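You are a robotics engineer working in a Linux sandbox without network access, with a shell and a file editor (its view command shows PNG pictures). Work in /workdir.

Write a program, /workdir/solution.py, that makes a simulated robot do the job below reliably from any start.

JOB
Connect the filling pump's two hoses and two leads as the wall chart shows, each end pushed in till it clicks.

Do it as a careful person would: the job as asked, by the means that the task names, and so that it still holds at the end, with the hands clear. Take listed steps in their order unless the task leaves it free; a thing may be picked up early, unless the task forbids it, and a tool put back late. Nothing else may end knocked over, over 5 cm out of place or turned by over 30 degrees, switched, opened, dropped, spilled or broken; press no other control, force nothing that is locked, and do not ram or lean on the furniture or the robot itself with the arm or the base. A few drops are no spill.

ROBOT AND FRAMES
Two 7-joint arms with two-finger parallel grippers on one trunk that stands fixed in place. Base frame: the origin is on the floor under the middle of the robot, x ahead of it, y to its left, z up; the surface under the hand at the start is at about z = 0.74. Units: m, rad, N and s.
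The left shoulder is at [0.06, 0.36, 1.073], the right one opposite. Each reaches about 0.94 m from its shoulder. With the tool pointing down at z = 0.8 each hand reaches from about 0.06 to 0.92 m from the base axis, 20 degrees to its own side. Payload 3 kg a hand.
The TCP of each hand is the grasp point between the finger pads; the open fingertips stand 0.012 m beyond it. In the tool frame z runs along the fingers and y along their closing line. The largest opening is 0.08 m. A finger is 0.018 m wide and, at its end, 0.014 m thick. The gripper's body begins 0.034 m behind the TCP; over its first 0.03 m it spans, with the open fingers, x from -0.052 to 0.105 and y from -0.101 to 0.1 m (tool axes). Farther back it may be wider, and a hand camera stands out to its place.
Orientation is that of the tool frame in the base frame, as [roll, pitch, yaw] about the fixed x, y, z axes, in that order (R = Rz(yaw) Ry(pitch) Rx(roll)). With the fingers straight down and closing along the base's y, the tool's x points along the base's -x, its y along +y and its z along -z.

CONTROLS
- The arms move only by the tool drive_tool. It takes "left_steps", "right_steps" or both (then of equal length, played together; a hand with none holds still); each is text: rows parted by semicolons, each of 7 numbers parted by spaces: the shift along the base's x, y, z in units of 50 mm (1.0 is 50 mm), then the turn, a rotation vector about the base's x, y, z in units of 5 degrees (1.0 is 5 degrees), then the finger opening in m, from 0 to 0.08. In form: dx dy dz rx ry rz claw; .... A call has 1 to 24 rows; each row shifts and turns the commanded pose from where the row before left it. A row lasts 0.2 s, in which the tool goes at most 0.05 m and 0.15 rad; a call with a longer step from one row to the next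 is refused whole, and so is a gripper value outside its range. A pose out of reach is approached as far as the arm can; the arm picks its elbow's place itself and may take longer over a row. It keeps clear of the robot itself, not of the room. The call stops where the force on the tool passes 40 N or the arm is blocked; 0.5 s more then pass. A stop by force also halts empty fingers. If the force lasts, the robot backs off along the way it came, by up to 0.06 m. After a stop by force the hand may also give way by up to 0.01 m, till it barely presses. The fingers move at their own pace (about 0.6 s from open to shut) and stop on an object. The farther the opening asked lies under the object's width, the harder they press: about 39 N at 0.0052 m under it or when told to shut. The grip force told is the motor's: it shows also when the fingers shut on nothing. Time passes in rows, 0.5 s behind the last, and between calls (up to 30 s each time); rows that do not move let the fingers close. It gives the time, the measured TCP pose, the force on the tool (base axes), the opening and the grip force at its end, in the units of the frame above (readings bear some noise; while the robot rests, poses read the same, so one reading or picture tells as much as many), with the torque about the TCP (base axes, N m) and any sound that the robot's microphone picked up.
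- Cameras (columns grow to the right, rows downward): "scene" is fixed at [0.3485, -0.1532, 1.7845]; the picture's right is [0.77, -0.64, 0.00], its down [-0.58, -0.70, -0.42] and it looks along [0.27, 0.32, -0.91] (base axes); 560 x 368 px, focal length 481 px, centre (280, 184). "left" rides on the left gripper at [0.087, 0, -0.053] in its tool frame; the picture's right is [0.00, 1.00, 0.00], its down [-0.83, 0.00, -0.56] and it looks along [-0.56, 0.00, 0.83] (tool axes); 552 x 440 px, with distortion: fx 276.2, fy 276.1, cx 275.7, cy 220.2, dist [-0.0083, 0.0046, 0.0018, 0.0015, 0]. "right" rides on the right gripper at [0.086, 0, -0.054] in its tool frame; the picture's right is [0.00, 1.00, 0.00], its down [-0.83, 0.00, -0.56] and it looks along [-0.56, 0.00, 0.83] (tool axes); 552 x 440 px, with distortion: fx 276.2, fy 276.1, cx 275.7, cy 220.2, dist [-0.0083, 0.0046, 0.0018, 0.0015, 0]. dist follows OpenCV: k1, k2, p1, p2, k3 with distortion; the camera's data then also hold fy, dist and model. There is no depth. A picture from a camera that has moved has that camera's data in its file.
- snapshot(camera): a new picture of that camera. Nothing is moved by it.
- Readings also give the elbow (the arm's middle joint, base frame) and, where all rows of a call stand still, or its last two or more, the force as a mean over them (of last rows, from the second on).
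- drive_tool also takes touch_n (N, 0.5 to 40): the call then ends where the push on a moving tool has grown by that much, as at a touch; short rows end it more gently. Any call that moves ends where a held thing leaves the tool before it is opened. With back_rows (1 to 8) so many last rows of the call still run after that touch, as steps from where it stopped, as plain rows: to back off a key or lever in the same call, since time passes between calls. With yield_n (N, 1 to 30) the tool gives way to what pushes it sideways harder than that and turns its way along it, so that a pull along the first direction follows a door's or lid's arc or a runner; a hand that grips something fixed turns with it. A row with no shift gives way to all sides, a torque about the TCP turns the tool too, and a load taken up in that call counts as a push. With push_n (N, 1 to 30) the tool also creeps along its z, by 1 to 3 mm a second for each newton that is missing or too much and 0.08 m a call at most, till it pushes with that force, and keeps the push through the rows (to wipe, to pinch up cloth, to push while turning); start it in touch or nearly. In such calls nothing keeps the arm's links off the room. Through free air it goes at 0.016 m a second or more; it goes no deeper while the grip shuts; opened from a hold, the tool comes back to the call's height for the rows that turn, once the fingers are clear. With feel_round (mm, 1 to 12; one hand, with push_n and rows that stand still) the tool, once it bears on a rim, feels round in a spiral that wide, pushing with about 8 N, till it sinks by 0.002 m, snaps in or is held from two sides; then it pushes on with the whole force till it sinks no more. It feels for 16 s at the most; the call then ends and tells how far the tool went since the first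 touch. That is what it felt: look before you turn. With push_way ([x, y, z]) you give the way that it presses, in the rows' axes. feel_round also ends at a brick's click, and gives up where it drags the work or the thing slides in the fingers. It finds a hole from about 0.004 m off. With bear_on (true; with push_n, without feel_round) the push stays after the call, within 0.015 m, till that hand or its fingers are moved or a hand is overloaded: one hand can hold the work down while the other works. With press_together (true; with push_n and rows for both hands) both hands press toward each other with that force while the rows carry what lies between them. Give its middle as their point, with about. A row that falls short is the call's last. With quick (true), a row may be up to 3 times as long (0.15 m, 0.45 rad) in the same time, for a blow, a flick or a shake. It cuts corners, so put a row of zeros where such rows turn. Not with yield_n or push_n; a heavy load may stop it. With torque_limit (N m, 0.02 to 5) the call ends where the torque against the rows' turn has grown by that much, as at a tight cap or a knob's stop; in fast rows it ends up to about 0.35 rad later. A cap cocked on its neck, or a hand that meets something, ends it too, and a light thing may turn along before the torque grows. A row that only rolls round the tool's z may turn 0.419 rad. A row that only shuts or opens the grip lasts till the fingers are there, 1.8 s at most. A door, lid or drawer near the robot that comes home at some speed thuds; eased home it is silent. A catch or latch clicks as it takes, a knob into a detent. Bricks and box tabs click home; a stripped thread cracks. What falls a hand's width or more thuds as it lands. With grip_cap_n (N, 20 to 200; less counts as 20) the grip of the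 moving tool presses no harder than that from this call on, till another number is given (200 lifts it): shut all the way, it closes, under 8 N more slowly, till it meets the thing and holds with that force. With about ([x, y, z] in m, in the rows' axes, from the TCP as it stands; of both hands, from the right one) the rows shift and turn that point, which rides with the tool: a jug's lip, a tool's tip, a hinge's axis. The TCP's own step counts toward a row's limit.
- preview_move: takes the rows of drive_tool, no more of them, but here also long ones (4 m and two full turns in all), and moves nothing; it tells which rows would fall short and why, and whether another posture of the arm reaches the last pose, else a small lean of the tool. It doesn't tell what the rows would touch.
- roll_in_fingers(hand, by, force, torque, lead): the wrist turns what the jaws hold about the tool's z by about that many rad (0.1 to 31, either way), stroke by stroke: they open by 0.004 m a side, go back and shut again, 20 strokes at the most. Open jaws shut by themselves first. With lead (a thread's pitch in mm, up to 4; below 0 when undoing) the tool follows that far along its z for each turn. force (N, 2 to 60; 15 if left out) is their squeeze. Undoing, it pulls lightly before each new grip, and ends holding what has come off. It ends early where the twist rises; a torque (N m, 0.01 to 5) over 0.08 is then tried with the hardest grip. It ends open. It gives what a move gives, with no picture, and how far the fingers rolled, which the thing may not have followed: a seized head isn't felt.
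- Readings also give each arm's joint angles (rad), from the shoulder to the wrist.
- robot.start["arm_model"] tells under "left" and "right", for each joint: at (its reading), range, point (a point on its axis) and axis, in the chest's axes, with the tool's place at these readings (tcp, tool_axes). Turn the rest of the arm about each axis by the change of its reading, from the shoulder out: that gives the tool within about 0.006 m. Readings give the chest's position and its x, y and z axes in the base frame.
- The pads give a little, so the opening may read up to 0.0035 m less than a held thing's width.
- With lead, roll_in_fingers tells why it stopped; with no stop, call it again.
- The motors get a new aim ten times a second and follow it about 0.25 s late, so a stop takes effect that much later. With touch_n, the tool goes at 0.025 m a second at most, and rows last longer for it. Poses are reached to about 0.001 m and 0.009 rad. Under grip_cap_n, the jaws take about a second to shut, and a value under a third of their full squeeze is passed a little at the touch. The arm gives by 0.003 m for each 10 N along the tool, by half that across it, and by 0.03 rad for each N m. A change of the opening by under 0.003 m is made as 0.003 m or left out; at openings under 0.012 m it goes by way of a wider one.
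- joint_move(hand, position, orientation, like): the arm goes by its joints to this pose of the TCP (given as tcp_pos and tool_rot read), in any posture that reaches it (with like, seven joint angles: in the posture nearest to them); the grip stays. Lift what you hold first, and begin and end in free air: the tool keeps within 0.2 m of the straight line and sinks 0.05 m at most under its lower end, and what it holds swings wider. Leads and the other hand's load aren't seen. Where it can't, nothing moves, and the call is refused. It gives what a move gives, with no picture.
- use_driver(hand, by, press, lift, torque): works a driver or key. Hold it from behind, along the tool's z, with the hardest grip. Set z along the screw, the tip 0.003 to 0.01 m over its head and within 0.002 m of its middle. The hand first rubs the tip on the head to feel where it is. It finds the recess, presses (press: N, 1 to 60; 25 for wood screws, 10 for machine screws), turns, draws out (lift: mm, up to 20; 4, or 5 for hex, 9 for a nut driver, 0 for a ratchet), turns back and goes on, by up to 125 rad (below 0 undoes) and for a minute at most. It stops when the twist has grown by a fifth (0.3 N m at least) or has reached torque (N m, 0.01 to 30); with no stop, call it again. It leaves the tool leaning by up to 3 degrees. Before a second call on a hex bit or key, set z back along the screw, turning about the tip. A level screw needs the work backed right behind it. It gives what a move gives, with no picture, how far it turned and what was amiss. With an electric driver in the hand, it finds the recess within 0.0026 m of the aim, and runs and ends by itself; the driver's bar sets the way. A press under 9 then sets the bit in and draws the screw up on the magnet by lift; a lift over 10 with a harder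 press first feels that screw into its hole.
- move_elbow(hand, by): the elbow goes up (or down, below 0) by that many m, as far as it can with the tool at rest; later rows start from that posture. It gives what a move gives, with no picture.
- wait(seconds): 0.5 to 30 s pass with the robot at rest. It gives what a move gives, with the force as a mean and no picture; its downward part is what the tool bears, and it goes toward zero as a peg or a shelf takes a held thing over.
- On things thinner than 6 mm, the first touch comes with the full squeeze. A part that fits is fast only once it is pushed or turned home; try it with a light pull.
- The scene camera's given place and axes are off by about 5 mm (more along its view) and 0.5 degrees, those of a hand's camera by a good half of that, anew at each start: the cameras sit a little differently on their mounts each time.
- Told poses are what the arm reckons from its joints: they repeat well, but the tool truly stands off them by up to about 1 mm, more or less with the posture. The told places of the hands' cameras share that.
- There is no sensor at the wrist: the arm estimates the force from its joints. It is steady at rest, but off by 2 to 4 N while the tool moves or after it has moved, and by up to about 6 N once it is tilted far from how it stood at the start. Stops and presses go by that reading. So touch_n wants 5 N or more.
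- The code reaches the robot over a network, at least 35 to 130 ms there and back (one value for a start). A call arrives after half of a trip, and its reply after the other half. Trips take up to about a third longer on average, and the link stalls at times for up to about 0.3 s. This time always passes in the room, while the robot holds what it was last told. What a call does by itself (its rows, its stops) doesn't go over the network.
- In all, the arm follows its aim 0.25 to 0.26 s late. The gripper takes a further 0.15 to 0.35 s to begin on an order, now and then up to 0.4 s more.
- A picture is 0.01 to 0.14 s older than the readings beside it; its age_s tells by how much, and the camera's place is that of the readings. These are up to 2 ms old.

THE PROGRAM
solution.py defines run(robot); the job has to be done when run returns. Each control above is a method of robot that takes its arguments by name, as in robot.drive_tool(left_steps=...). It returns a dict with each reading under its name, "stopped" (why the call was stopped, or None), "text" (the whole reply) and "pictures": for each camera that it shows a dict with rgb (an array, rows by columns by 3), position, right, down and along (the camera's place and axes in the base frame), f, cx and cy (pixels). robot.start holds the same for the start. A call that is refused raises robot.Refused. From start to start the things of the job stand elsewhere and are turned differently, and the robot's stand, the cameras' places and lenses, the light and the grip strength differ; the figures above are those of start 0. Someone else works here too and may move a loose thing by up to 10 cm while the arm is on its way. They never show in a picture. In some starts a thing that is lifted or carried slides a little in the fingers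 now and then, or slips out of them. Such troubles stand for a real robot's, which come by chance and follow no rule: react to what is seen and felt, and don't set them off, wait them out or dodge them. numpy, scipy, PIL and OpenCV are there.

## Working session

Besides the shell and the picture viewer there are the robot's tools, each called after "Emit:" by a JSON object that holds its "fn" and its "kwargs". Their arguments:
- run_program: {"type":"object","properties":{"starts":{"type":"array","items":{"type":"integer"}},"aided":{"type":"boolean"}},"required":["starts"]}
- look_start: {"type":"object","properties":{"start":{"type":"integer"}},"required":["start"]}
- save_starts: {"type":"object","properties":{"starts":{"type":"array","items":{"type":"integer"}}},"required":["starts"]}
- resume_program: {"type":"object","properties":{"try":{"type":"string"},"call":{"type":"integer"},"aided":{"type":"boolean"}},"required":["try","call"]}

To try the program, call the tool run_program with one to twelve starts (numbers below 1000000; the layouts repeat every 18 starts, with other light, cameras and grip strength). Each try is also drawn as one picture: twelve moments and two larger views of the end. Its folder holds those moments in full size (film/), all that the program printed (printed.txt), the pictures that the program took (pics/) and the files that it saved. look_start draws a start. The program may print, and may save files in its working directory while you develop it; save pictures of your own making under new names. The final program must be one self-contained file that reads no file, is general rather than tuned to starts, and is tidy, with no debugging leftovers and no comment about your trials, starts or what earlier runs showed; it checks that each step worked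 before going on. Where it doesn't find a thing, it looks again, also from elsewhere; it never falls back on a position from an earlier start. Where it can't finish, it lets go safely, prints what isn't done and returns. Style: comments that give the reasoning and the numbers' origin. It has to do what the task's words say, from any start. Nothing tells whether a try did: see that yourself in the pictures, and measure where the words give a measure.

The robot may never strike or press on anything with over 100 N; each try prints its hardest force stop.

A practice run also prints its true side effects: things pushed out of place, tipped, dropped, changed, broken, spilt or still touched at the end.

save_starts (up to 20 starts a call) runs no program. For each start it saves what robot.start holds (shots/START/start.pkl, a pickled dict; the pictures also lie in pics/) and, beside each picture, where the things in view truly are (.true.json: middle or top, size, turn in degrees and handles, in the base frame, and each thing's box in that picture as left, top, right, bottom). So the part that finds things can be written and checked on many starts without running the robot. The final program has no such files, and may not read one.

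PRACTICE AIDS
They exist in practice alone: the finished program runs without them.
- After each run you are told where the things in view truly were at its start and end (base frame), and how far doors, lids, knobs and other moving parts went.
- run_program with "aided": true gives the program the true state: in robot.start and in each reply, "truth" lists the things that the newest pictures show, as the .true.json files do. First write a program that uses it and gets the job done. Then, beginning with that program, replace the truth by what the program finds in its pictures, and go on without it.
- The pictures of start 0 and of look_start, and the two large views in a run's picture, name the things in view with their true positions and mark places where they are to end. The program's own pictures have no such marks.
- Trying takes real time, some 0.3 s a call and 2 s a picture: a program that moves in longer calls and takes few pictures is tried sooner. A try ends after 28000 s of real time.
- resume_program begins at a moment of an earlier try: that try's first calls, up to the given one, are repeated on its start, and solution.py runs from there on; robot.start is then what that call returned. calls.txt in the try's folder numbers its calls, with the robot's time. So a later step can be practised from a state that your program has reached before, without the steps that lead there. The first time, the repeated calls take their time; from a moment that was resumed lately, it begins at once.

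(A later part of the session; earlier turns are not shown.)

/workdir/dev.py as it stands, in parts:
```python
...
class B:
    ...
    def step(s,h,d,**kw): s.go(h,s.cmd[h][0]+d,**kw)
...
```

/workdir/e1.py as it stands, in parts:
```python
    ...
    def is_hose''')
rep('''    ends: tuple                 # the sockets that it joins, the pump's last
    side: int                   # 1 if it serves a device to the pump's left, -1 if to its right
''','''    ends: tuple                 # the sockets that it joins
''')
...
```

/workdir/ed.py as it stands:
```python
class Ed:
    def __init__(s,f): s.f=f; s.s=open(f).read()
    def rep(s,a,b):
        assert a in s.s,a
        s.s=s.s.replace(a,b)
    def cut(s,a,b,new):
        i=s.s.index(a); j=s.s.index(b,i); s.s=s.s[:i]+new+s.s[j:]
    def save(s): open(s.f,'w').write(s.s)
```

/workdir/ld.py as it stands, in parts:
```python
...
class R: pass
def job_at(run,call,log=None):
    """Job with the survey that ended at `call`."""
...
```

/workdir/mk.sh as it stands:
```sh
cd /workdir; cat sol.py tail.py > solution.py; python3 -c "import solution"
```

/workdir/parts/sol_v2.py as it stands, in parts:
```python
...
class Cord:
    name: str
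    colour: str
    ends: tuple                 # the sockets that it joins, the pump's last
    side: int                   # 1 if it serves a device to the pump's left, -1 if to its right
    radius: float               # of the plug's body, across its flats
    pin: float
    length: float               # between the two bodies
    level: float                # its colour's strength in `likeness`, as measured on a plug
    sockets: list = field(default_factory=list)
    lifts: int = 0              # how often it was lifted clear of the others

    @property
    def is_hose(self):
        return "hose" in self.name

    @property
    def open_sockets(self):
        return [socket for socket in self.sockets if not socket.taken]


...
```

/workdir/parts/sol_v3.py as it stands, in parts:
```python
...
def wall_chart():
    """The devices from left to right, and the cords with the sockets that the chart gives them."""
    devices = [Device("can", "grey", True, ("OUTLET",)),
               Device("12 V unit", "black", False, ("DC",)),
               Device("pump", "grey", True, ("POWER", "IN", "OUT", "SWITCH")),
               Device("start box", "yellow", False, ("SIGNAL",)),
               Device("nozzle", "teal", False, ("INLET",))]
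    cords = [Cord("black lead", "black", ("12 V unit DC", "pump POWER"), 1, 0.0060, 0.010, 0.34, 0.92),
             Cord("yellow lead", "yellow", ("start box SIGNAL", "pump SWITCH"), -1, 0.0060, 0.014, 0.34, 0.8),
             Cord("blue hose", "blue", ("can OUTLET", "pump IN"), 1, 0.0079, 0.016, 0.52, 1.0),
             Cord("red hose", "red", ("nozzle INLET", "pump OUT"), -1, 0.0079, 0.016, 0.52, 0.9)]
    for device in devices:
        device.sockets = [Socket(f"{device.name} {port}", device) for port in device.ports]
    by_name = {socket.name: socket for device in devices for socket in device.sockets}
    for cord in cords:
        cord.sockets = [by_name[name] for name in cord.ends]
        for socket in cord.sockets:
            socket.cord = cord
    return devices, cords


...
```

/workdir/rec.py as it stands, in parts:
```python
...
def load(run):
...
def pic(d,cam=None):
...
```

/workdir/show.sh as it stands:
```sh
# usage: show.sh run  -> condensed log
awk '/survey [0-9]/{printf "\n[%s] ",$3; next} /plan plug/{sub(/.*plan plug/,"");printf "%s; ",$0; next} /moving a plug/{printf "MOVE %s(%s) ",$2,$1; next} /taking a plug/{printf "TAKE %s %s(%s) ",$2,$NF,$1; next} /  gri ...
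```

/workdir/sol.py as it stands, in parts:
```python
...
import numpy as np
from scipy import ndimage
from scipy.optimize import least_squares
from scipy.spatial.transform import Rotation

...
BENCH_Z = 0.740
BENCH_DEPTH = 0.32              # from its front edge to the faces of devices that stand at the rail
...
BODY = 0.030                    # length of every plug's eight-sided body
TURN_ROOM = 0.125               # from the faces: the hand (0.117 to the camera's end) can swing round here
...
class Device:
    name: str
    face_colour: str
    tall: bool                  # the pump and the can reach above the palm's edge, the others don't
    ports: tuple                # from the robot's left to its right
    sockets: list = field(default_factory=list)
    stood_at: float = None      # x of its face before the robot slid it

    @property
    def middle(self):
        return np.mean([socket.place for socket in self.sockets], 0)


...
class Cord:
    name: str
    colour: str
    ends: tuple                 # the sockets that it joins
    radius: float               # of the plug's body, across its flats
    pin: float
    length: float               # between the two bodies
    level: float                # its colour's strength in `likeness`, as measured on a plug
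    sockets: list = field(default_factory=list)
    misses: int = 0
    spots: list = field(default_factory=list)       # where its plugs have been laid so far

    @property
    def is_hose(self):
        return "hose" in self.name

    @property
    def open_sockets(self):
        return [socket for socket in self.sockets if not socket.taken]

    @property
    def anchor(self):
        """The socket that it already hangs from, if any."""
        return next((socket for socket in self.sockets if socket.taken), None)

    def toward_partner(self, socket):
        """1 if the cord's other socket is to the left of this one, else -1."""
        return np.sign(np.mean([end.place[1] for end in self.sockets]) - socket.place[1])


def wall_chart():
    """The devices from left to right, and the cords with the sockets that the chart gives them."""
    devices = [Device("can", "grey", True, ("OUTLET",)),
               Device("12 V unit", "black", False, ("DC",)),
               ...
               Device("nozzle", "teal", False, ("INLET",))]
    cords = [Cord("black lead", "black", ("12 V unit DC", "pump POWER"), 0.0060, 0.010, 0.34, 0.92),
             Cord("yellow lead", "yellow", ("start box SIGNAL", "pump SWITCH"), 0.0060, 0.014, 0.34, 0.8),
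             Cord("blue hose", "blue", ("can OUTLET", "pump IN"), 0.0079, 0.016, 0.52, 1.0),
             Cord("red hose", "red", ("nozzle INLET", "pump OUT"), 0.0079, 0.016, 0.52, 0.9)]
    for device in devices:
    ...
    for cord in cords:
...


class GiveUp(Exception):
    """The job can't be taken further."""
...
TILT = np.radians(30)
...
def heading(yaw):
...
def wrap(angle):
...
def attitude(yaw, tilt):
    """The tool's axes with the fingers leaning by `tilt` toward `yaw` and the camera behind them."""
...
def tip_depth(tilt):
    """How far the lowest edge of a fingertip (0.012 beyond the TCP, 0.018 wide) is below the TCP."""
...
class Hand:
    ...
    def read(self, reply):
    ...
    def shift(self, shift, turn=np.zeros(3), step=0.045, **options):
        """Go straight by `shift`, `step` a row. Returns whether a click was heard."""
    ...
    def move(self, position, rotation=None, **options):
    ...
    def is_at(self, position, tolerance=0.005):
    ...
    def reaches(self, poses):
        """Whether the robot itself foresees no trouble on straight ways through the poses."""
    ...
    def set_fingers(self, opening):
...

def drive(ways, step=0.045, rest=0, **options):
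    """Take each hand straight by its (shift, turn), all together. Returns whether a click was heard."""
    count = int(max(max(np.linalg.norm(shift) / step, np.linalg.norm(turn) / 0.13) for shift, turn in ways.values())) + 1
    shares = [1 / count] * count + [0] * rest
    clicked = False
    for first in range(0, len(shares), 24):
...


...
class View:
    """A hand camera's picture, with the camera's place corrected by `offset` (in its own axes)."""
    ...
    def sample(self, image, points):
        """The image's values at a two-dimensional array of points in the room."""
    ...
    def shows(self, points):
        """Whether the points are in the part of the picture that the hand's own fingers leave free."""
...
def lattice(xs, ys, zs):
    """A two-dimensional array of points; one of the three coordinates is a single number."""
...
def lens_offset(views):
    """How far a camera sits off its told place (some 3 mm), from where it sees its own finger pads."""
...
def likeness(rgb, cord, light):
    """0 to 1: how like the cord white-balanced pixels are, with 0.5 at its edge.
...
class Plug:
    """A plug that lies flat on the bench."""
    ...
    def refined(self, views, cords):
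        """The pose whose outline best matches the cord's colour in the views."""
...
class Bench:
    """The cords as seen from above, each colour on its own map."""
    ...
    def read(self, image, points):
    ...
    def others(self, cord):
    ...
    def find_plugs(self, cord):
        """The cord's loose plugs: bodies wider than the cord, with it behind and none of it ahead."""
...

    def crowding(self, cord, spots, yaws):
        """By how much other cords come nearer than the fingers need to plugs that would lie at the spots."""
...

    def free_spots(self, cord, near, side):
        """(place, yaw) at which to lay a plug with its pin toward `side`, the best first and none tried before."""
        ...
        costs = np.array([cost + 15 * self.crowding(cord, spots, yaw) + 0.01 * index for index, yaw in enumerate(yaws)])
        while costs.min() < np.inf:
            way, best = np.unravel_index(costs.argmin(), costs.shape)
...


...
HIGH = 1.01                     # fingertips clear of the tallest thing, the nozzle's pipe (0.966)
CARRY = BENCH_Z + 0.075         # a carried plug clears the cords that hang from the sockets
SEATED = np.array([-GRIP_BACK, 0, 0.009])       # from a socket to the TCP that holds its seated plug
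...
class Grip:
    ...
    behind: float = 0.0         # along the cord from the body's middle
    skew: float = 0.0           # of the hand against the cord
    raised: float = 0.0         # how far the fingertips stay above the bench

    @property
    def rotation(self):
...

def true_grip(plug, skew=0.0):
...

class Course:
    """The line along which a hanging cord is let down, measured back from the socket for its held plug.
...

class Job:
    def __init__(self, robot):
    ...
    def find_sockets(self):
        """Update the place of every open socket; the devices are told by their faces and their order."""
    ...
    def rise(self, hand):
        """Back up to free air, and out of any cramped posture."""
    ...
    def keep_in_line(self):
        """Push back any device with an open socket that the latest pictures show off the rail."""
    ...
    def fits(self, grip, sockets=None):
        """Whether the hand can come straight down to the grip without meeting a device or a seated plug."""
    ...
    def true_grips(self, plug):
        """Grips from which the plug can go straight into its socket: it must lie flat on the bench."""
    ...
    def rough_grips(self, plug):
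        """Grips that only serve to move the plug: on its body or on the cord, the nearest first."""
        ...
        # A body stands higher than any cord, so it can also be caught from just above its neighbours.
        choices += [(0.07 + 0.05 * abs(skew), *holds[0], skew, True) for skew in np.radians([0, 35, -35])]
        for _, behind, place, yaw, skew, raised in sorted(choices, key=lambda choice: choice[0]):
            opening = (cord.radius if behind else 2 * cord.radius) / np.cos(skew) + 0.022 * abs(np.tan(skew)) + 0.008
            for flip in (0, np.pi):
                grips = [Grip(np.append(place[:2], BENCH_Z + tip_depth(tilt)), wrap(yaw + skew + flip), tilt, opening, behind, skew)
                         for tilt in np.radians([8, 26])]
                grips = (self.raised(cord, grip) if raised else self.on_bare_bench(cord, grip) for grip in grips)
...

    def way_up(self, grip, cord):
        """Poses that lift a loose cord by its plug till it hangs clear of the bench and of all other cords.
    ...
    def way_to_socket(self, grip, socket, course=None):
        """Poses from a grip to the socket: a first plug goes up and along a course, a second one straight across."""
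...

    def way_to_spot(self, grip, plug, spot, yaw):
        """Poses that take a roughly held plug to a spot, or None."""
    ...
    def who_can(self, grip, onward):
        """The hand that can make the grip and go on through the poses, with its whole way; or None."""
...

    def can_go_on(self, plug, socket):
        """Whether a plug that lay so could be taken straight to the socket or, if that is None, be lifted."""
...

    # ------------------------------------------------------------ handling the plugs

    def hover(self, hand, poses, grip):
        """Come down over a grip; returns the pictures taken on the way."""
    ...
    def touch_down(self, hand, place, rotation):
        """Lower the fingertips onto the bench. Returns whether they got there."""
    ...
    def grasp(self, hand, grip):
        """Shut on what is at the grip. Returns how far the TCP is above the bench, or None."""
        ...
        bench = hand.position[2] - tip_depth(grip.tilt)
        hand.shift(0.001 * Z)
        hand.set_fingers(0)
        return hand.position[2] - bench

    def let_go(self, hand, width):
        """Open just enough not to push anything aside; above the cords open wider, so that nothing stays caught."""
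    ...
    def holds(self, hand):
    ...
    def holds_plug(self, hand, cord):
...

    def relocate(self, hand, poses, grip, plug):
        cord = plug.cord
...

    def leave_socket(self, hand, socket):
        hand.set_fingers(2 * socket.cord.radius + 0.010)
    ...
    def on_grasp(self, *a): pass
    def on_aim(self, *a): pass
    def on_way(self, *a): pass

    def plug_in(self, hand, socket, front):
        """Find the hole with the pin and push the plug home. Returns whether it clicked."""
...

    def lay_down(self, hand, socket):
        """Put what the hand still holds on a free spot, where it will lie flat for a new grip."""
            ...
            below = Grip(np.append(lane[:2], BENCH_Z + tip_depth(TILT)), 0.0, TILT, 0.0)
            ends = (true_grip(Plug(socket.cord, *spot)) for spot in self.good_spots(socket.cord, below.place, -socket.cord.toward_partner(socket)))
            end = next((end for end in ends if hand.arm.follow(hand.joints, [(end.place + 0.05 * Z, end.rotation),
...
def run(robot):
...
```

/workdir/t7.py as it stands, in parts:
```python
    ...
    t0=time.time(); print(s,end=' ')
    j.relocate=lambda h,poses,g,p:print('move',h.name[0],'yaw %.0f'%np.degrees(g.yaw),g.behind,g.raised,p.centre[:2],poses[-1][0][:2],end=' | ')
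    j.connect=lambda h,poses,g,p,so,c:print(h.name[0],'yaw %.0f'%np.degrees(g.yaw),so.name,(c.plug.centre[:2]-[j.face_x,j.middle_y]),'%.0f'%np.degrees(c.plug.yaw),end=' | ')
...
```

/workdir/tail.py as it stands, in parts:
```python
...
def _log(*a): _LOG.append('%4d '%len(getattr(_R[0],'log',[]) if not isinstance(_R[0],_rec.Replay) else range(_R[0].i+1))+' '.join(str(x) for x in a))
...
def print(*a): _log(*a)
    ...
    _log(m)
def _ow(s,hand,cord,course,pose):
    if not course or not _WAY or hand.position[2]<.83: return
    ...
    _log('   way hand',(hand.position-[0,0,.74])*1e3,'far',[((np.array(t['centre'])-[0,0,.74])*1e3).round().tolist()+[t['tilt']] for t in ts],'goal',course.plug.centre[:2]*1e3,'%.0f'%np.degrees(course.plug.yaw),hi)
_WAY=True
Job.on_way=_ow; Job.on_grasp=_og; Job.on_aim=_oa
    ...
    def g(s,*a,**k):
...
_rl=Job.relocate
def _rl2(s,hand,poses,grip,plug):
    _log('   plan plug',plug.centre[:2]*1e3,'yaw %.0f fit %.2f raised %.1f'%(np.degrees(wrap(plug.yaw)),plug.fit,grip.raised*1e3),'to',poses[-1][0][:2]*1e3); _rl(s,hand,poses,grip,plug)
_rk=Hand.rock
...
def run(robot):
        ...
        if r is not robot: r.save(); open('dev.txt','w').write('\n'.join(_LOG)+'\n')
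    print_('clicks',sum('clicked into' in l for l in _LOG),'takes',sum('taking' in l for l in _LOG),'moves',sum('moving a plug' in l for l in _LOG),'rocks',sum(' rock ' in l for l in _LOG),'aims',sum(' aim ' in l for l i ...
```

```bash
cd /workdir; cat > e2.py <<'E'
from ed import Ed
e=Ed('sol.py')
e.rep('''from scipy import ndimage
from scipy.optimize import least_squares
''','''from scipy import ndimage, sparse
from scipy.optimize import least_squares
from scipy.sparse.csgraph import dijkstra
''')
e.rep('''    def crowding(self''','''    def route(self, cord, start, end):
        """The map's cells along a cord: the cheapest way that keeps to its colour, or else to other cords that hide it."""
        cost = np.where(self.maps[cord] > 0.5, 1, np.where(self.others(cord) > 0.5, 4, 30)) + 3 * (1 - self.maps[cord])
        cost[:, [0, -1]] = 1e5
        width = cost.shape[1]
        steps = {1: 1, width - 1: 2 ** 0.5, width: 1, width + 1: 2 ** 0.5}
        graph = sparse.diags([length * (cost.flat[step:] + cost.flat[:-step]) for step, length in steps.items()], list(steps))
        first, last = (np.ravel_multi_index(((place[:2] - self.corner) / self.CELL).astype(int), cost.shape, mode="clip")
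                       for place in (start, end))
        before = dijkstra(graph, directed=False, indices=last, return_predecessors=True)[1]
        cells = [first]
        while cells[-1] != last:
            cells.append(before[cells[-1]])
        return np.transpose(np.unravel_index(cells, cost.shape))

    def crossings(self, ends):
        """For each cord with two known ends, from the first on: (distance, other cord, whether that is on top)."""
        routes = {cord: self.route(cord, *places) for cord, places in ends.items()}
        found = {cord: [] for cord in routes}
        for cord, cells in routes.items():
            gaps, count = ndimage.label(self.maps[cord][tuple(cells.T)] < 0.5)
            for gap, other in product(range(1, count + 1), self.maps):
                hidden = np.flatnonzero((gaps == gap) & (self.maps[other][tuple(cells.T)] > 0.5))
                if len(hidden) >= 2:
                    found[cord].append((hidden.mean() * self.CELL, other, True))
                    if other in routes:
                        nearest = np.linalg.norm(routes[other] - cells[hidden].mean(0), axis=1).argmin()
                        found[other].append((nearest * self.CELL, cord, False))
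        self.routes = routes
        return {cord: sorted(crossings, key=lambda crossing: crossing[0]) for cord, crossings in found.items()}

    def crowding(self''')
e.save()
E
python3 e2.py; cat > t22.py <<'E'
from ld import *
import sys,re,time
from PIL import Image
def bench_of(run,n=1):
    """Job + bench for the n-th survey of a run."""
    log=rec.load('runs/'+run); L=[l for l in open(f'runs/{run}/dev.txt') if re.search(r'survey \d',l) and 'aim' not in l]
    call=int(L[n-1].split()[0]); j,V,log=job_at('runs/'+run,call,log)
    ids=[i for i in range(call) if log[i][0]=='snapshot'][-4:]
    ps=np.array([log[i][2][log[i][1]['camera']+'_tcp_pos'] for i in ids])
    j.face_x=ps[:,0].mean()+BENCH_DEPTH-.08; j.middle_y=ps[:,1].mean()
    j.bench=Bench(V,j.cords,j.face_x,j.middle_y); return j
def nine(s):
    log=rec.load(f'runs/009_start{s}'); r=R(); r.start=log[0][2]; j=Job(r); V=[];S=[]
    for h in('left','right'):
        ps=[rec.pic(d,h) for n,k,d in log[1:] if h in d['pictures']]
        off=lens_offset([View(p,np.zeros(3)) for p in ps[:4]]); V+=[View(p,off) for p in ps[4:]]; S+=[View(p,off) for p in ps[:4]]
    j.face_views=S; j.find_sockets(); j.face_x=.771 if s in(21,24,25) else .721; j.middle_y=np.mean([d.middle[1] for d in j.devices])
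    j.bench=Bench(V,j.cords,j.face_x,j.middle_y)
    for m in j.bench.maps.values(): m[-45:]=0
    return j
if __name__=='__main__':
  ims=[]
  for name,j in [(s,nine(s)) for s in range(18,27)]+[(r,bench_of(r)) for r in('013_start54','014_start54','014_start55','014_start56','014_start58','013_start58','012_start41')]:
    b=j.bench; ends={}
    for c in j.cords:
        ps=sorted(b.find_plugs(c),key=lambda p:p.centre[1])
        if len(ps)==2: ends[c]=[p.centre for p in ps]
    t0=time.time(); cr=b.crossings(ends)
    print(name,'%.1fs'%(time.time()-t0),' | '.join(c.colour+': '+' '.join('%s%s%d'%('u' if u else 'O',o.colour[:3],d*1e3) for d,o,u in v) for c,v in cr.items()))
    ims.append(np.clip(b.rgb[20:290,80:820]*.8,0,1)*255)
  ims=[np.uint8(i) for i in ims[:9]]+[np.zeros_like(np.uint8(ims[0]))]
  Image.fromarray(np.vstack([np.hstack(ims[i:i+2]) for i in range(0,10,2)])).save('v/d.png')
E
python3 t22.py
```

```text
Traceback (most recent call last):
  File "/workdir/t22.py", line 23, in <module>
    for name,j in [(s,nine(s)) for s in range(18,27)]+[(r,bench_of(r)) for r in('013_start54','014_start54','014_start55','014_start56','014_start58','013_start58','012_start41')]:
                                                          ~~~~~~~~^^^
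  File "/workdir/t22.py", line 9, in bench_of
    ps=np.array([log[i][2][log[i][1]['camera']+'_tcp_pos'] for i in ids])
                 ~~~~~~~~~^^^^^^^^^^^^^^^^^^^^^^^^^^^^^^^^
KeyError: 'left_tcp_pos'
```

View /workdir/v/d.png

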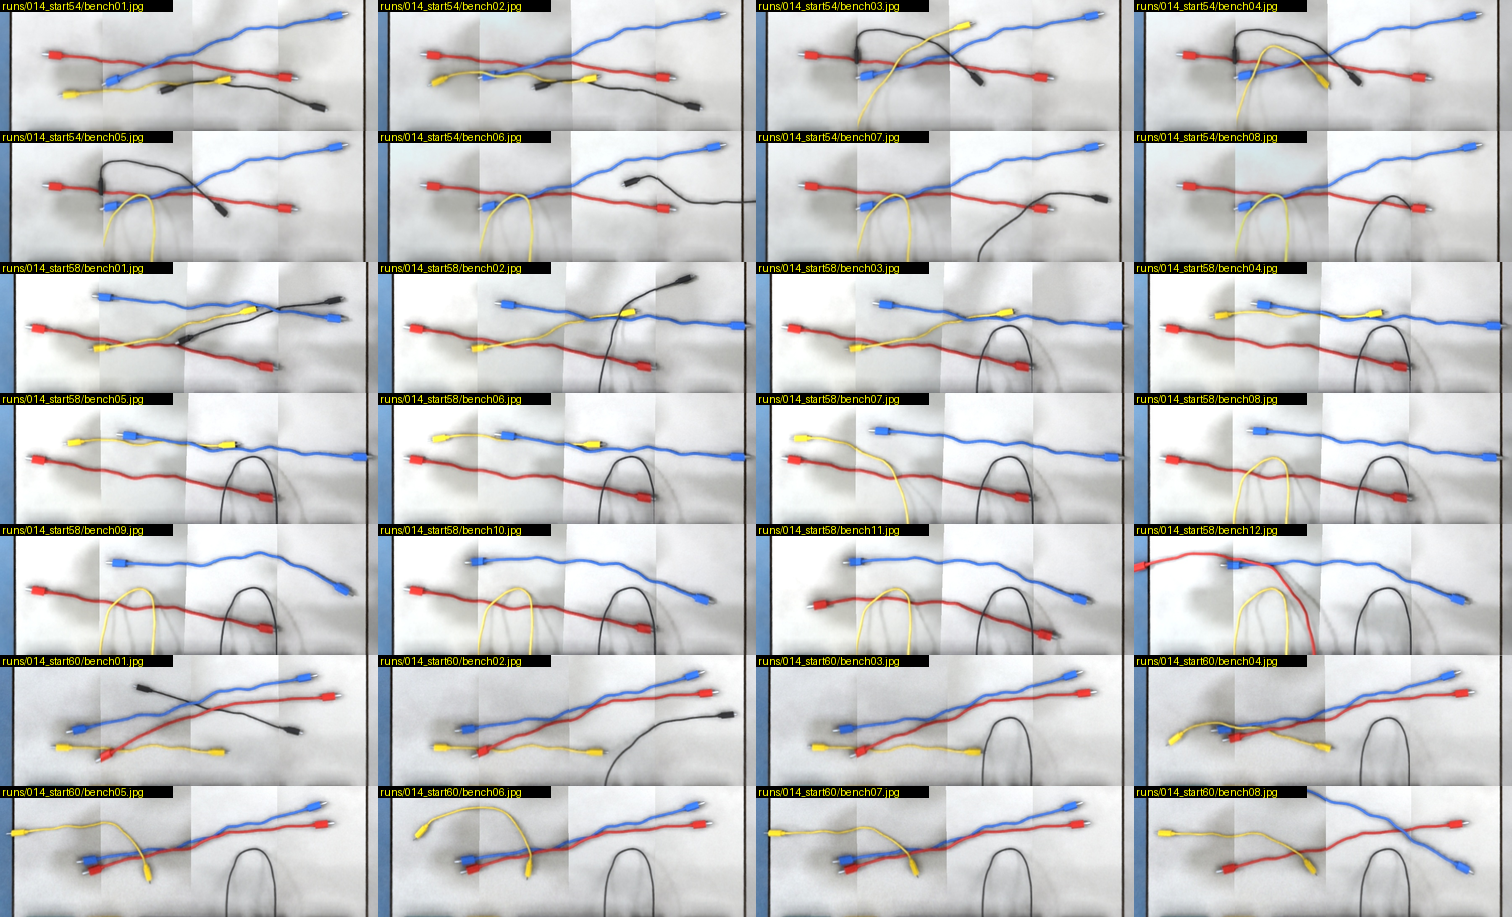

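```bash
cd /workdir; python3 - <<'E'
s=open('t22.py').read()
s=s.replace("ps=np.array([log[i][2][log[i][1]['camera']+'_tcp_pos'] for i in ids])","ps=np.array([log[i-1][2][h+'_tcp_pos'] for i in ids[::2] for h in('left','right')])")
open('t22.py','w').write(s)
E
python3 t22.py
```

```text
18 0.8s black: Ored7 Oyel54 uyel121 | yellow: ubla286 Obla351 | blue: Ored86 | red: ublu225 ubla242
19 0.7s black: uyel119 Oyel199 | yellow: Obla211 ubla291 | blue:  | red: 
20 0.6s black: Ored17 Oyel32 Oblu74 ured123 | yellow: ublu114 ubla238 Ored245 | blue: Oyel28 ubla189 ured203 | red: ubla284 uyel306 Oblu354 Obla390
21 0.6s black:  | yellow:  | blue:  | red: 
22 0.8s black: ublu215 | yellow: Ored55 | blue: Obla404 | red: uyel201
23 0.6s black:  | yellow:  | blue:  | red: 
24 0.6s black: ublu117 ured167 | yellow: ured124 | blue: Obla270 | red: Oyel20 Obla255
25 0.6s black: Ored0 Oblu12 ublu94 | yellow: Oblu179 | blue: ubla103 uyel128 Obla254 | red: ubla301
26 0.8s black: ured80 | yellow:  | blue: ured395 | red: Obla223 Oblu417
013_start54 0.8s black: Oyel48 uyel120 | yellow: ubla282 Obla353 | blue: Ored89 | red: ublu227
014_start54 0.7s black: Oyel49 uyel121 | yellow: ubla283 Obla354 | blue: Ored90 | red: ublu229
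014_start55 0.7s black: uyel121 Oyel203 | yellow: Obla212 ubla292 | blue:  | red: 
014_start56 0.7s black: Oyel0 Ored25 Oyel31 Oblu84 ured121 | yellow: ublu143 ubla186 ubla274 Ored279 | blue: Oyel22 ubla205 ured207 | red: ubla294 uyel308 Oblu358 Obla391
014_start58 0.7s black: ublu214 | yellow: Ored54 | blue: Obla401 | red: uyel200
013_start58 0.7s black: ublu214 | yellow: Ored56 | blue: Obla403 | red: uyel201
012_start41 0.7s black:  | yellow:  | blue:  | red: 
```

```bash
cd /workdir; cat > e3.py <<'E'
from ed import Ed
e=Ed('sol.py')
e.rep("        self.routes = routes\n","")
e.rep('''    ends: tuple                 # the sockets that it joins
''','''    ends: tuple                 # the sockets that it joins, the pump's last
    side: int                   # 1 if it serves a device to the pump's left, -1 if to its right
''')
e.rep('"pump POWER"), 0','"pump POWER"), 1, 0'); e.rep('"pump SWITCH"), 0','"pump SWITCH"), -1, 0'); e.rep('"pump IN"), 0','"pump IN"), 1, 0'); e.rep('"pump OUT"), 0','"pump OUT"), -1, 0')
e.rep("    misses: int = 0\n","    lifts: int = 0\n    misses: int = 0\n")
e.cut("\n    def toward_partner","\n\ndef wall_chart","")
e.cut("class Course:","class Job:",'''def risk_of_lift(crossings, start):
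    """How likely a cord that is lifted at `start` along it is to take others with it: about 1 for a hook.

    From the hand on, it comes off the cords under it and slides out from those on it. But where it
    passes under a cord and then over it again, it is wound round that cord, and its plug will catch."""
    risk = 0
    for part in ([c for c in crossings if c[0] > start], [c for c in crossings[::-1] if c[0] <= start]):
        for index, (distance, other, on_top) in enumerate(part):
            if on_top:
                risk += 0.03 + max([1 if lower is other else 0.15 * (abs(farther - distance) < 0.06)
                                    for farther, lower, also_on_top in part[index + 1:] if not also_on_top], default=0)
    return risk


''')
e.rep('''    raised: float = 0.0         # how far the fingertips stay above the bench
''','''    raised: float = 0.0         # how far the fingertips stay above the bench
    cost: float = 0.0
''')
e.rep('''[(0.07 + 0.05 * abs(skew), *holds[0]''','''[(0.11 + 0.05 * abs(skew), *holds[0]''')
e.rep("for _, behind, place, yaw, skew, raised in sorted","for cost, behind, place, yaw, skew, raised in sorted")
e.rep('''                grips = [Grip(np.append(place[:2], BENCH_Z + tip_depth(tilt)), wrap(yaw + skew + flip), tilt, opening, behind, skew)
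                         for tilt in np.radians([8, 26])]''','''                grips = [Grip(np.append(place[:2], BENCH_Z + tip_depth(tilt)), wrap(yaw + skew + flip), tilt, opening,
                              behind, skew, cost=cost) for tilt in np.radians([8, 26])]''')
e.cut("    def free_spots(","        while costs.min() < np.inf:",'''    def free_lanes(self, cord):
        """Places for the outer plug of a cord that is to be laid straight along the bench, the best first."""
        outward = cord.side * Y
        spots = lattice(self.face_x - np.arange(0.14, 0.261, 0.01), self.middle_y + cord.side * np.arange(0.2, 0.351, 0.015),
                        BENCH_Z + cord.radius).reshape(-1, 3)
        inner = spots - (cord.length + BODY) * outward
        # Putting the outer plug in will draw the inner one along.
        drawn = np.linalg.norm(spots - cord.sockets[0].place, axis=1) - (spots - cord.sockets[0].place) @ outward
        cost = 15 * sum(weight * self.crowding(cord, places, np.pi / 2 * way * cord.side) for weight, places, way
                        in ((1, spots, 1), (0.4, inner, -1), (0.8, inner + np.outer(drawn - 0.04, outward), -1)))
        cost += 0.3 * np.abs(self.face_x - 0.19 - spots[:, 0]) + 0.3 * drawn
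        return spots[cost.argsort()]

    def free_spots(self, cord, near):
        """(place, yaw) at which to lay a cord's next plug, the best first and none tried before."""
        spots = lattice(self.face_x - np.arange(TURN_ROOM, 0.25, 0.005),
                        self.middle_y + cord.side * np.arange(-0.06, 0.36, 0.005), BENCH_Z + cord.radius).reshape(-1, 3)
        cost = np.linalg.norm(spots - near, axis=1) + 0.3 * np.linalg.norm(spots - cord.open_sockets[0].place, axis=1)
        cost += 3 * np.maximum(self.face_x - 0.19 - spots[:, 0], 0)     # a cord's bow is not to reach the front edge
        if cord.anchor:     # the cord must still reach, with some to spare for its bends
            cost += 20 * np.maximum(np.linalg.norm(spots - cord.anchor.place, axis=1) - cord.length + 0.05, 0)
        for tried in cord.spots:
            cost += 0.2 * (np.linalg.norm(spots - tried, axis=1) < 0.03)
        # The pin is to point away from the rest of the cord, and a little toward the devices.
        yaws = np.radians([-75, -45] if cord.anchor else [70, 40]) * cord.side
        costs = np.array([cost + 15 * self.crowding(cord, spots, yaw) + 0.01 * index for index, yaw in enumerate(yaws)])
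''')
e.cut("    def way_up(","    def way_to_spot(",'''    def way_to_socket(self, grip, socket):
        """Poses from a grip to the socket: up, out to where the palm can swing, across, in."""
        square = attitude(0, TILT)
        place, lane = np.append(grip.place[:2], CARRY), np.array([self.face_x - 0.085, socket.place[1], CARRY])
        poses = [(place, grip.rotation)]
        if place[0] > self.face_x - TURN_ROOM and abs(grip.yaw) > 0.6:
            place = np.append(self.face_x - TURN_ROOM, place[1:])
            poses.append((place, grip.rotation))
        # The turn is ended close to the socket, so that the cord's bow stays well on the bench.
        middle = place + 0.6 * (lane - place)
        middle[0] = min(middle[0], self.face_x - TURN_ROOM)
        return poses + [(middle, attitude(0.4 * grip.yaw, TILT)), (lane, square), (socket.place + SEATED, square)]

    def way_to_lane(self, grip, plug, outer):
        """Poses that lift a loose cord till it hangs free and lay it along the bench, its outer plug at `outer`; or None."""
        cord = plug.cord
        side = np.copysign(1, np.sin(grip.along))       # it is let down the same way round as it lay
        hanging = cord.length + BODY - grip.behind      # from the hand to the far plug's middle
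        low = outer - (grip.behind if side == cord.side else hanging) * cord.side * Y
        end = Grip(np.append(low[:2], grip.place[2]), grip.yaw + wrap(side * np.pi / 2 - grip.along - grip.skew / 2), grip.tilt, grip.opening)
        if not self.fits(end):
            return None
        # Going up it leans toward the bench's middle, so whatever is dragged along stays on the bench.
        top = np.array([self.face_x - 0.19, 0.7 * grip.place[1] + 0.3 * self.middle_y, BENCH_Z + hanging + 0.07])
        # A cord leaves the hand level and is stiff: its far plug hangs a quarter of its length behind.
        # From where that touches, the hand sinks about as fast as it goes on, and the plug tips over.
        touch = end.place - 0.78 * hanging * side * Y + (hanging - 0.02) * Z
        return [(grip.place + 0.05 * Z, grip.rotation), (top, grip.rotation), (np.append(touch[:2], top[2]), end.rotation),
                (touch, end.rotation), (end.place + 0.04 * Z, end.rotation), (end.place, end.rotation)]

''')
e.rep('''    @property
    def rotation(self):
        return attitude(self.yaw, self.tilt)
''','''    @property
    def rotation(self):
        return attitude(self.yaw, self.tilt)
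''')
e.rep('''    skew: float = 0.0           # of the hand against the cord
''','''    along: float = 0.0          # the way the cord runs there, toward the plug
    skew: float = 0.0           # of the hand against the cord
''')
e.rep("behind, skew, cost=cost)","behind, yaw, skew, cost=cost)")
e.cut("    def can_go_on(","    # ------------------------------------------------------------ handling the plugs",'''    def can_go_on(self, plug):
        """Whether a plug that lay so could be taken straight to its socket."""
        grip = true_grip(plug)
        return (self.fits(replace(grip, place=grip.place + 0.01 * X))
                and bool(self.who_can(grip, self.way_to_socket(grip, plug.cord.open_sockets[0]))))

    def good_spots(self, cord, near):
        return (spot for spot in islice(self.bench.free_spots(cord, near), 30) if self.can_go_on(Plug(cord, *spot)))

    def next_step(self):
        """Handle one plug or cord, choosing the step of least cost that the arms can make.

        A cord is only plugged in while nothing lies on it, and is then finished at once; otherwise
        its second end would wind round another cord. Leads go before hoses, whose wide loops would
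        cover them, and the front hose goes first, as the other's bow could sweep it off the bench."""
        plugs = {cord: sorted(self.bench.find_plugs(cord), key=lambda plug: -cord.side * plug.centre[1])
                 for cord in self.cords if cord.open_sockets}
        crossings = self.bench.crossings({cord: [plug.centre for plug in found] for cord, found in plugs.items() if len(found) == 2})
        self.on_crossings(crossings)
        steps = []
        for cord, found in filter(lambda item: item[1], plugs.items()):
            late = 2 * (cord.misses // 3) + cord.is_hose * (0.5 + 0.5 * (np.mean([plug.centre[0] for plug in found]) - self.face_x + 0.3))
            covered = cord not in crossings or any(on_top for _, _, on_top in crossings[cord])
            if cord.anchor or not covered or cord.lifts >= 3:       # by then it only seems covered
                late -= 1 if cord.anchor else 0.1 * bool(cord.lifts)
                steps += [(late, self.try_to_connect, found[0]), (late + 0.02, self.try_to_move, found[0])]
            for plug in found if not cord.anchor else ():
                for grip in islice(self.rough_grips(plug), 12):
                    start = grip.behind if plug is found[0] else cord.length + BODY - grip.behind
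                    risk = risk_of_lift(crossings[cord], start) if cord in crossings else 0.3
                    if grip.behind < cord.length / 2:
                        steps.append((late + 0.05 + grip.cost + risk, self.try_to_lift, plug, grip))
        if not any(step(*things) for _, step, *things in sorted(steps, key=lambda step: step[0])):
            raise GiveUp("no plug can be reached")

    def try_to_connect(self, plug):
        for grip in self.true_grips(plug):
            plan = self.who_can(grip, self.way_to_socket(grip, plug.cord.open_sockets[0]))
            if plan:
                self.connect(*plan, grip, plug)
                return True
        return False

    def try_to_move(self, plug):
        spots = list(islice(self.good_spots(plug.cord, plug.centre), 4))
        for grip in islice(self.rough_grips(plug), 24):
            for spot, yaw in spots:
                way = self.way_to_spot(grip, plug, spot, yaw)
                plan = way and self.who_can(grip, way)
                if plan:
                    print(f"{plug.cord.name}: moving a plug to a free spot")
                    plug.cord.spots.append(spot)
                    self.relocate(*plan, grip, plug)
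                    return True
        return False

    def try_to_lift(self, plug, grip):
        for outer in self.bench.free_lanes(plug.cord)[:20:5]:
            way = self.way_to_lane(grip, plug, outer)
            plan = way and self.who_can(grip, way)
            if plan:
                print(f"{plug.cord.name}: lifting it clear of the others")
                plug.cord.lifts += self.relocate(*plan, grip, plug)
                return True
        return False

''')
e.cut("    def relocate(","    def leave_socket(",'''    def carry(self, hand, poses):
        """Take what the hand holds through the poses. Returns whether it got there."""
        for pose in poses:
            hand.move(*pose, step=0.03, smooth=True)
            self.on_way(hand, pose)
            if not (self.holds(hand) and hand.is_at(pose[0], 0.015)):
                return False
        return True

    def relocate(self, hand, poses, grip, plug):
        """Take a cord by a rough grip and lay it down at the last pose. Returns whether it got there."""
        cord = plug.cord
        view = self.hover(hand, poses, grip)[0]
        spot = np.append(grip.place[:2], BENCH_Z + cord.radius / 2) + lattice(*[np.arange(-0.004, 0.0041, 0.001)] * 2, 0)
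        bench = np.median(view.rgb[:280], (0, 1))
        if view.shows(spot).all() and likeness(view.sample(view.rgb, spot) / bench, cord, 1).max() < 0.5:
            self.rise(hand)     # it has been moved: survey again
            return False
        if grip.raised:
            hand.move(grip.place + (grip.raised + 0.001) * Z, grip.rotation, step=0.003, touch_n=6)
            hand.set_fingers(0)
        # Wider than the plug, the fingers have caught a neighbour as well.
        held = self.holds_plug(hand, cord) if grip.raised else self.grasp(hand, grip) and 0.0012 < hand.gap < 2 * cord.radius + 0.002
        arrived = bool(held) and self.carry(hand, poses[3:-1])
        if arrived:
            self.touch_down(hand, *poses[-1])
            hand.shift(0.001 * Z)
        else:
            self.failed_grips.append(grip)
            if held:
                self.lay_down(hand, cord)
        self.let_go(hand, 0.008)
        return arrived

    def connect(self, hand, poses, grip, plug):
        cord, socket = plug.cord, plug.cord.open_sockets[0]
        print(f"{cord.name}: taking a plug to {socket.name}")
        seen = plug.refined(self.hover(hand, poses, grip), self.cords)
        if seen.fit < 0.5 or np.linalg.norm(seen.centre - plug.centre) > 0.008:
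            self.failed_grips.append(grip)
            return self.rise(hand)      # it has been moved: survey again
        grip.place = true_grip(seen).place
        grip.yaw += wrap(seen.yaw - plug.yaw)
        way = self.way_to_socket(grip, socket)
        hand.reaches([(grip.place, grip.rotation)] + way)
        height = self.grasp(hand, grip)
        if height is None or not self.holds_plug(hand, cord):
            self.failed_grips.append(grip)
            return self.let_go(hand, 2 * cord.radius)
        # From the TCP to the middle of the body's front, with the hand turned toward the devices.
        front = np.array([(seen.centre - hand.position) @ heading(seen.yaw) + BODY / 2, 0, cord.radius - height])
        self.on_grasp(hand, seen, front)
        if self.carry(hand, way[:-1]) and self.holds_plug(hand, cord) and self.plug_in(hand, socket, front):
            socket.taken = True
            cord.spots.clear()
            print(f"{cord.name}: clicked into {socket.name}")
            return self.leave_socket(hand, socket)
        cord.misses += 1
        self.lay_down(hand, cord)
        self.let_go(hand, 2 * cord.radius)
        self.find_sockets()
        self.keep_in_line()

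''')
e.rep("    def on_way(self, *a): pass\n","    def on_way(self, *a): pass\n    def on_crossings(self, *a): pass\n")
e.rep("def lay_down(self, hand, socket):","def lay_down(self, hand, cord):")
e.rep("Plug(socket.cord, *spot)) for spot in self.good_spots(socket.cord, below.place, -socket.cord.toward_partner(socket)))","Plug(cord, *spot)) for spot in self.good_spots(cord, below.place))")
e.rep('''            hand.shift(0.001 * Z)
        self.let_go(hand, 2 * socket.cord.radius)

''','''            hand.shift(0.001 * Z)

''')
e.rep('''def drive(ways, step=0.045, rest=0, **options):
    """Take each hand straight by its (shift, turn), all together. Returns whether a click was heard."""
    count = int(max(max(np.linalg.norm(shift) / step, np.linalg.norm(turn) / 0.13) for shift, turn in ways.values())) + 1
    shares = [1 / count] * count + [0] * rest
''','''def drive(ways, step=0.045, rest=0, smooth=False, **options):
    """Take each hand straight by its (shift, turn), all together. Returns whether a click was heard."""
    count = int(max(max(np.linalg.norm(shift) / step, np.linalg.norm(turn) / 0.13) for shift, turn in ways.values())) + 1
    shares = np.ones(count)
    if smooth:      # a hanging cord swings in about 1.3 s; it stays still if the speed rises and falls more slowly
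        count = max(int(1.6 * count) + 1, 20 if next(iter(ways)).position[2] > HIGH else 0)
        shares = np.sin((np.arange(count) + 0.5) * np.pi / count)
    shares = np.append(shares / shares.sum(), np.zeros(rest))
''')
e.save()
t=Ed('tail.py')
t.cut("def _ow(","_WAY=True","""_C=[None]
def _ow(s,hand,pose):
    if not _WAY or hand.position[2]<1.0 or hand.position[2]<pose[0][2]-.02: return
    cord=_C[0]; r=s.robot.snapshot(camera='scene'); n=cord.colour+(' coupling' if cord.is_hose else ' plug')
    ts=[t for t in r.get('truth',[]) if t['name']==n and np.linalg.norm(np.array(t['centre'])-hand.position)>.04]
    hi=[(t['name'],round(t['centre'][2]-.74,3)) for t in r.get('truth',[]) if ('plug' in t['name'] or 'coupling' in t['name']) and t['name']!=n and .76<t['centre'][2] and abs(t['centre'][2]-.79)>.002]
    _log('   way hand',(hand.position-[0,0,.74])*1e3,'far',[((np.array(t['centre'])-[0,0,.74])*1e3).round().tolist()+[t['tilt']] for t in ts])
    if hi: _log('HOOK',hi)
Job.on_crossings=lambda s,cr:_log('X',' | '.join(c.colour[:3]+':'+' '.join('%s%s'%('u' if u else 'O',o.colour[:3]) for d,o,u in v) for c,v in cr.items() if v))
""")
t.rep("_rl(s,hand,poses,grip,plug)","_C[0]=plug.cord; return _rl(s,hand,poses,grip,plug)")
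t.rep("'moves',sum(","'lifts',sum('lifting' in l for l in _LOG),'hooks',sum('HOOK' in l for l in _LOG),'moves',sum(")
t.save()
u=open('show.sh').read().replace('/taking a plug/{','/lifting it/{printf "LIFT %s(%s) ",$2,$1; next} /taking a plug/{'); open('show.sh','w').write(u)
u=open('t7.py').read(); i=u.index("    j.relocate=")
u=u[:i]+'''    j.relocate=lambda h,poses,g,p:print(h.name[0],'yaw %.0f'%np.degrees(g.yaw),g.behind,g.raised,p.centre[:2],[q[0] for q in poses[4:]],end=' | ') or 0
    j.connect=lambda h,poses,g,p:print('connect',p.cord.name,h.name[0],'yaw %.0f'%np.degrees(g.yaw),end=' | ')
    j.next_step()
    print('%.1f'%(time.time()-t0))
'''
open('t7.py','w').write(u)
E
python3 e3.py && sh mk.sh && python3 t7.py | sed 's/array//g'
```

```text
18 black lead: lifting it clear of the others
l yaw -74 0.047 0.0 [0.616 0.058] [([0.531, 0.106, 1.133]), ([0.581, 0.376, 1.133]), ([0.581, 0.376, 1.056]), ([0.581, 0.124, 0.793]), ([0.581, 0.124, 0.753])] | 2.6
19 yellow lead: lifting it clear of the others
r yaw -102 0.0 0.0 [ 0.607 -0.129] [([ 0.531, -0.059,  1.18 ]), ([0.511, 0.058, 1.18 ]), ([0.511, 0.058, 1.103]), ([ 0.511, -0.23 ,  0.793]), ([ 0.511, -0.23 ,  0.753])] | 2.5
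20 yellow lead: lifting it clear of the others
l yaw 118 0.0 0.0 [0.52  0.156] [([0.531, 0.142, 1.18 ]), ([ 0.461, -0.085,  1.18 ]), ([ 0.461, -0.085,  1.103]), ([0.461, 0.204, 0.793]), ([0.461, 0.204, 0.753])] | 2.1
21 connect yellow lead r yaw -78 | 2.1
22 yellow lead: moving a plug to a free spot
r yaw -82 0.0 0.0075 [ 0.61  -0.113] [([ 0.596, -0.113,  0.798]), ([ 0.556, -0.018,  0.798]), ([ 0.556, -0.018,  0.753])] | 3.6
23 connect black lead l yaw 94 | 2.3
24 black lead: lifting it clear of the others
l yaw 75 0.0 0.0 [0.636 0.448] [([0.581, 0.374, 1.18 ]), ([0.631, 0.26 , 1.18 ]), ([0.631, 0.26 , 1.103]), ([0.631, 0.549, 0.793]), ([0.631, 0.549, 0.753])] | 2.0
25 yellow lead: moving a plug to a free spot
r yaw -84 0.031 0.0 [ 0.647 -0.146] [([ 0.644, -0.115,  0.814]), ([ 0.565, -0.156,  0.814]), ([ 0.565, -0.156,  0.753])] | 2.3
26 connect yellow lead r yaw -88 | 1.6
```

```bash
cd /workdir; ls; wc -l sol.py tail.py solution.py; cat mk.sh; cat show.sh
```

```text
__pycache__
bm.sh
calls.py
cam.py
dev.py
e1.py
e2.py
e3.py
ed.py
kin.py
ld.py
mk.sh
mont.py
parts
pics
rec.py
runs
shots
show.sh
sol.py
solution.py
start0
t1.py
t10.py
t11.py
t12.py
t13.py
t14.py
t15.py
t16.py
t17.py
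t18.py
t19.py
t2.py
t20.py
t21.py
t22.py
t3.py
t4.py
t5.py
t6.py
t7.py
t8.py
t9.py
tail.py
tr.py
v
  1320 sol.py
    82 tail.py
  1402 solution.py
  2804 total
cd /workdir; cat sol.py tail.py > solution.py; python3 -c "import solution"
# usage: show.sh run  -> condensed log
awk '/survey [0-9]/{printf "\n[%s] ",$3; next} /plan plug/{sub(/.*plan plug/,"");printf "%s; ",$0; next} /moving a plug/{printf "MOVE %s(%s) ",$2,$1; next} /lifting it/{printf "LIFT %s(%s) ",$2,$1; next} /taking a plug/{printf "TAKE %s %s(%s) ",$2,$NF,$1; next} /  grip /{sub(/.*yaw/,"gy");sub(/height/,"h");sub(/ z [0-9.]*/,"");sub(/behind /,"b");printf "%s; ",$0; next} /grasp /{sub(/.*tilt /,"");next} / aim /{printf "aim(t%s) ",$NF; next} /push (9|24)/{printf "p%s:%s%s ",$3,$6,($10=="True"?"CLICK":""); next} / rock /{printf "rock:%s%s ",$6,($8=="True"?"CLICK":""); next} /clicked/{next} / way hand/{next} / push /{printf "push %s %s; ",$(NF-1),$NF; next} {printf "%s ",$0}' runs/$1/dev.txt | tr -s ' '; echo
```

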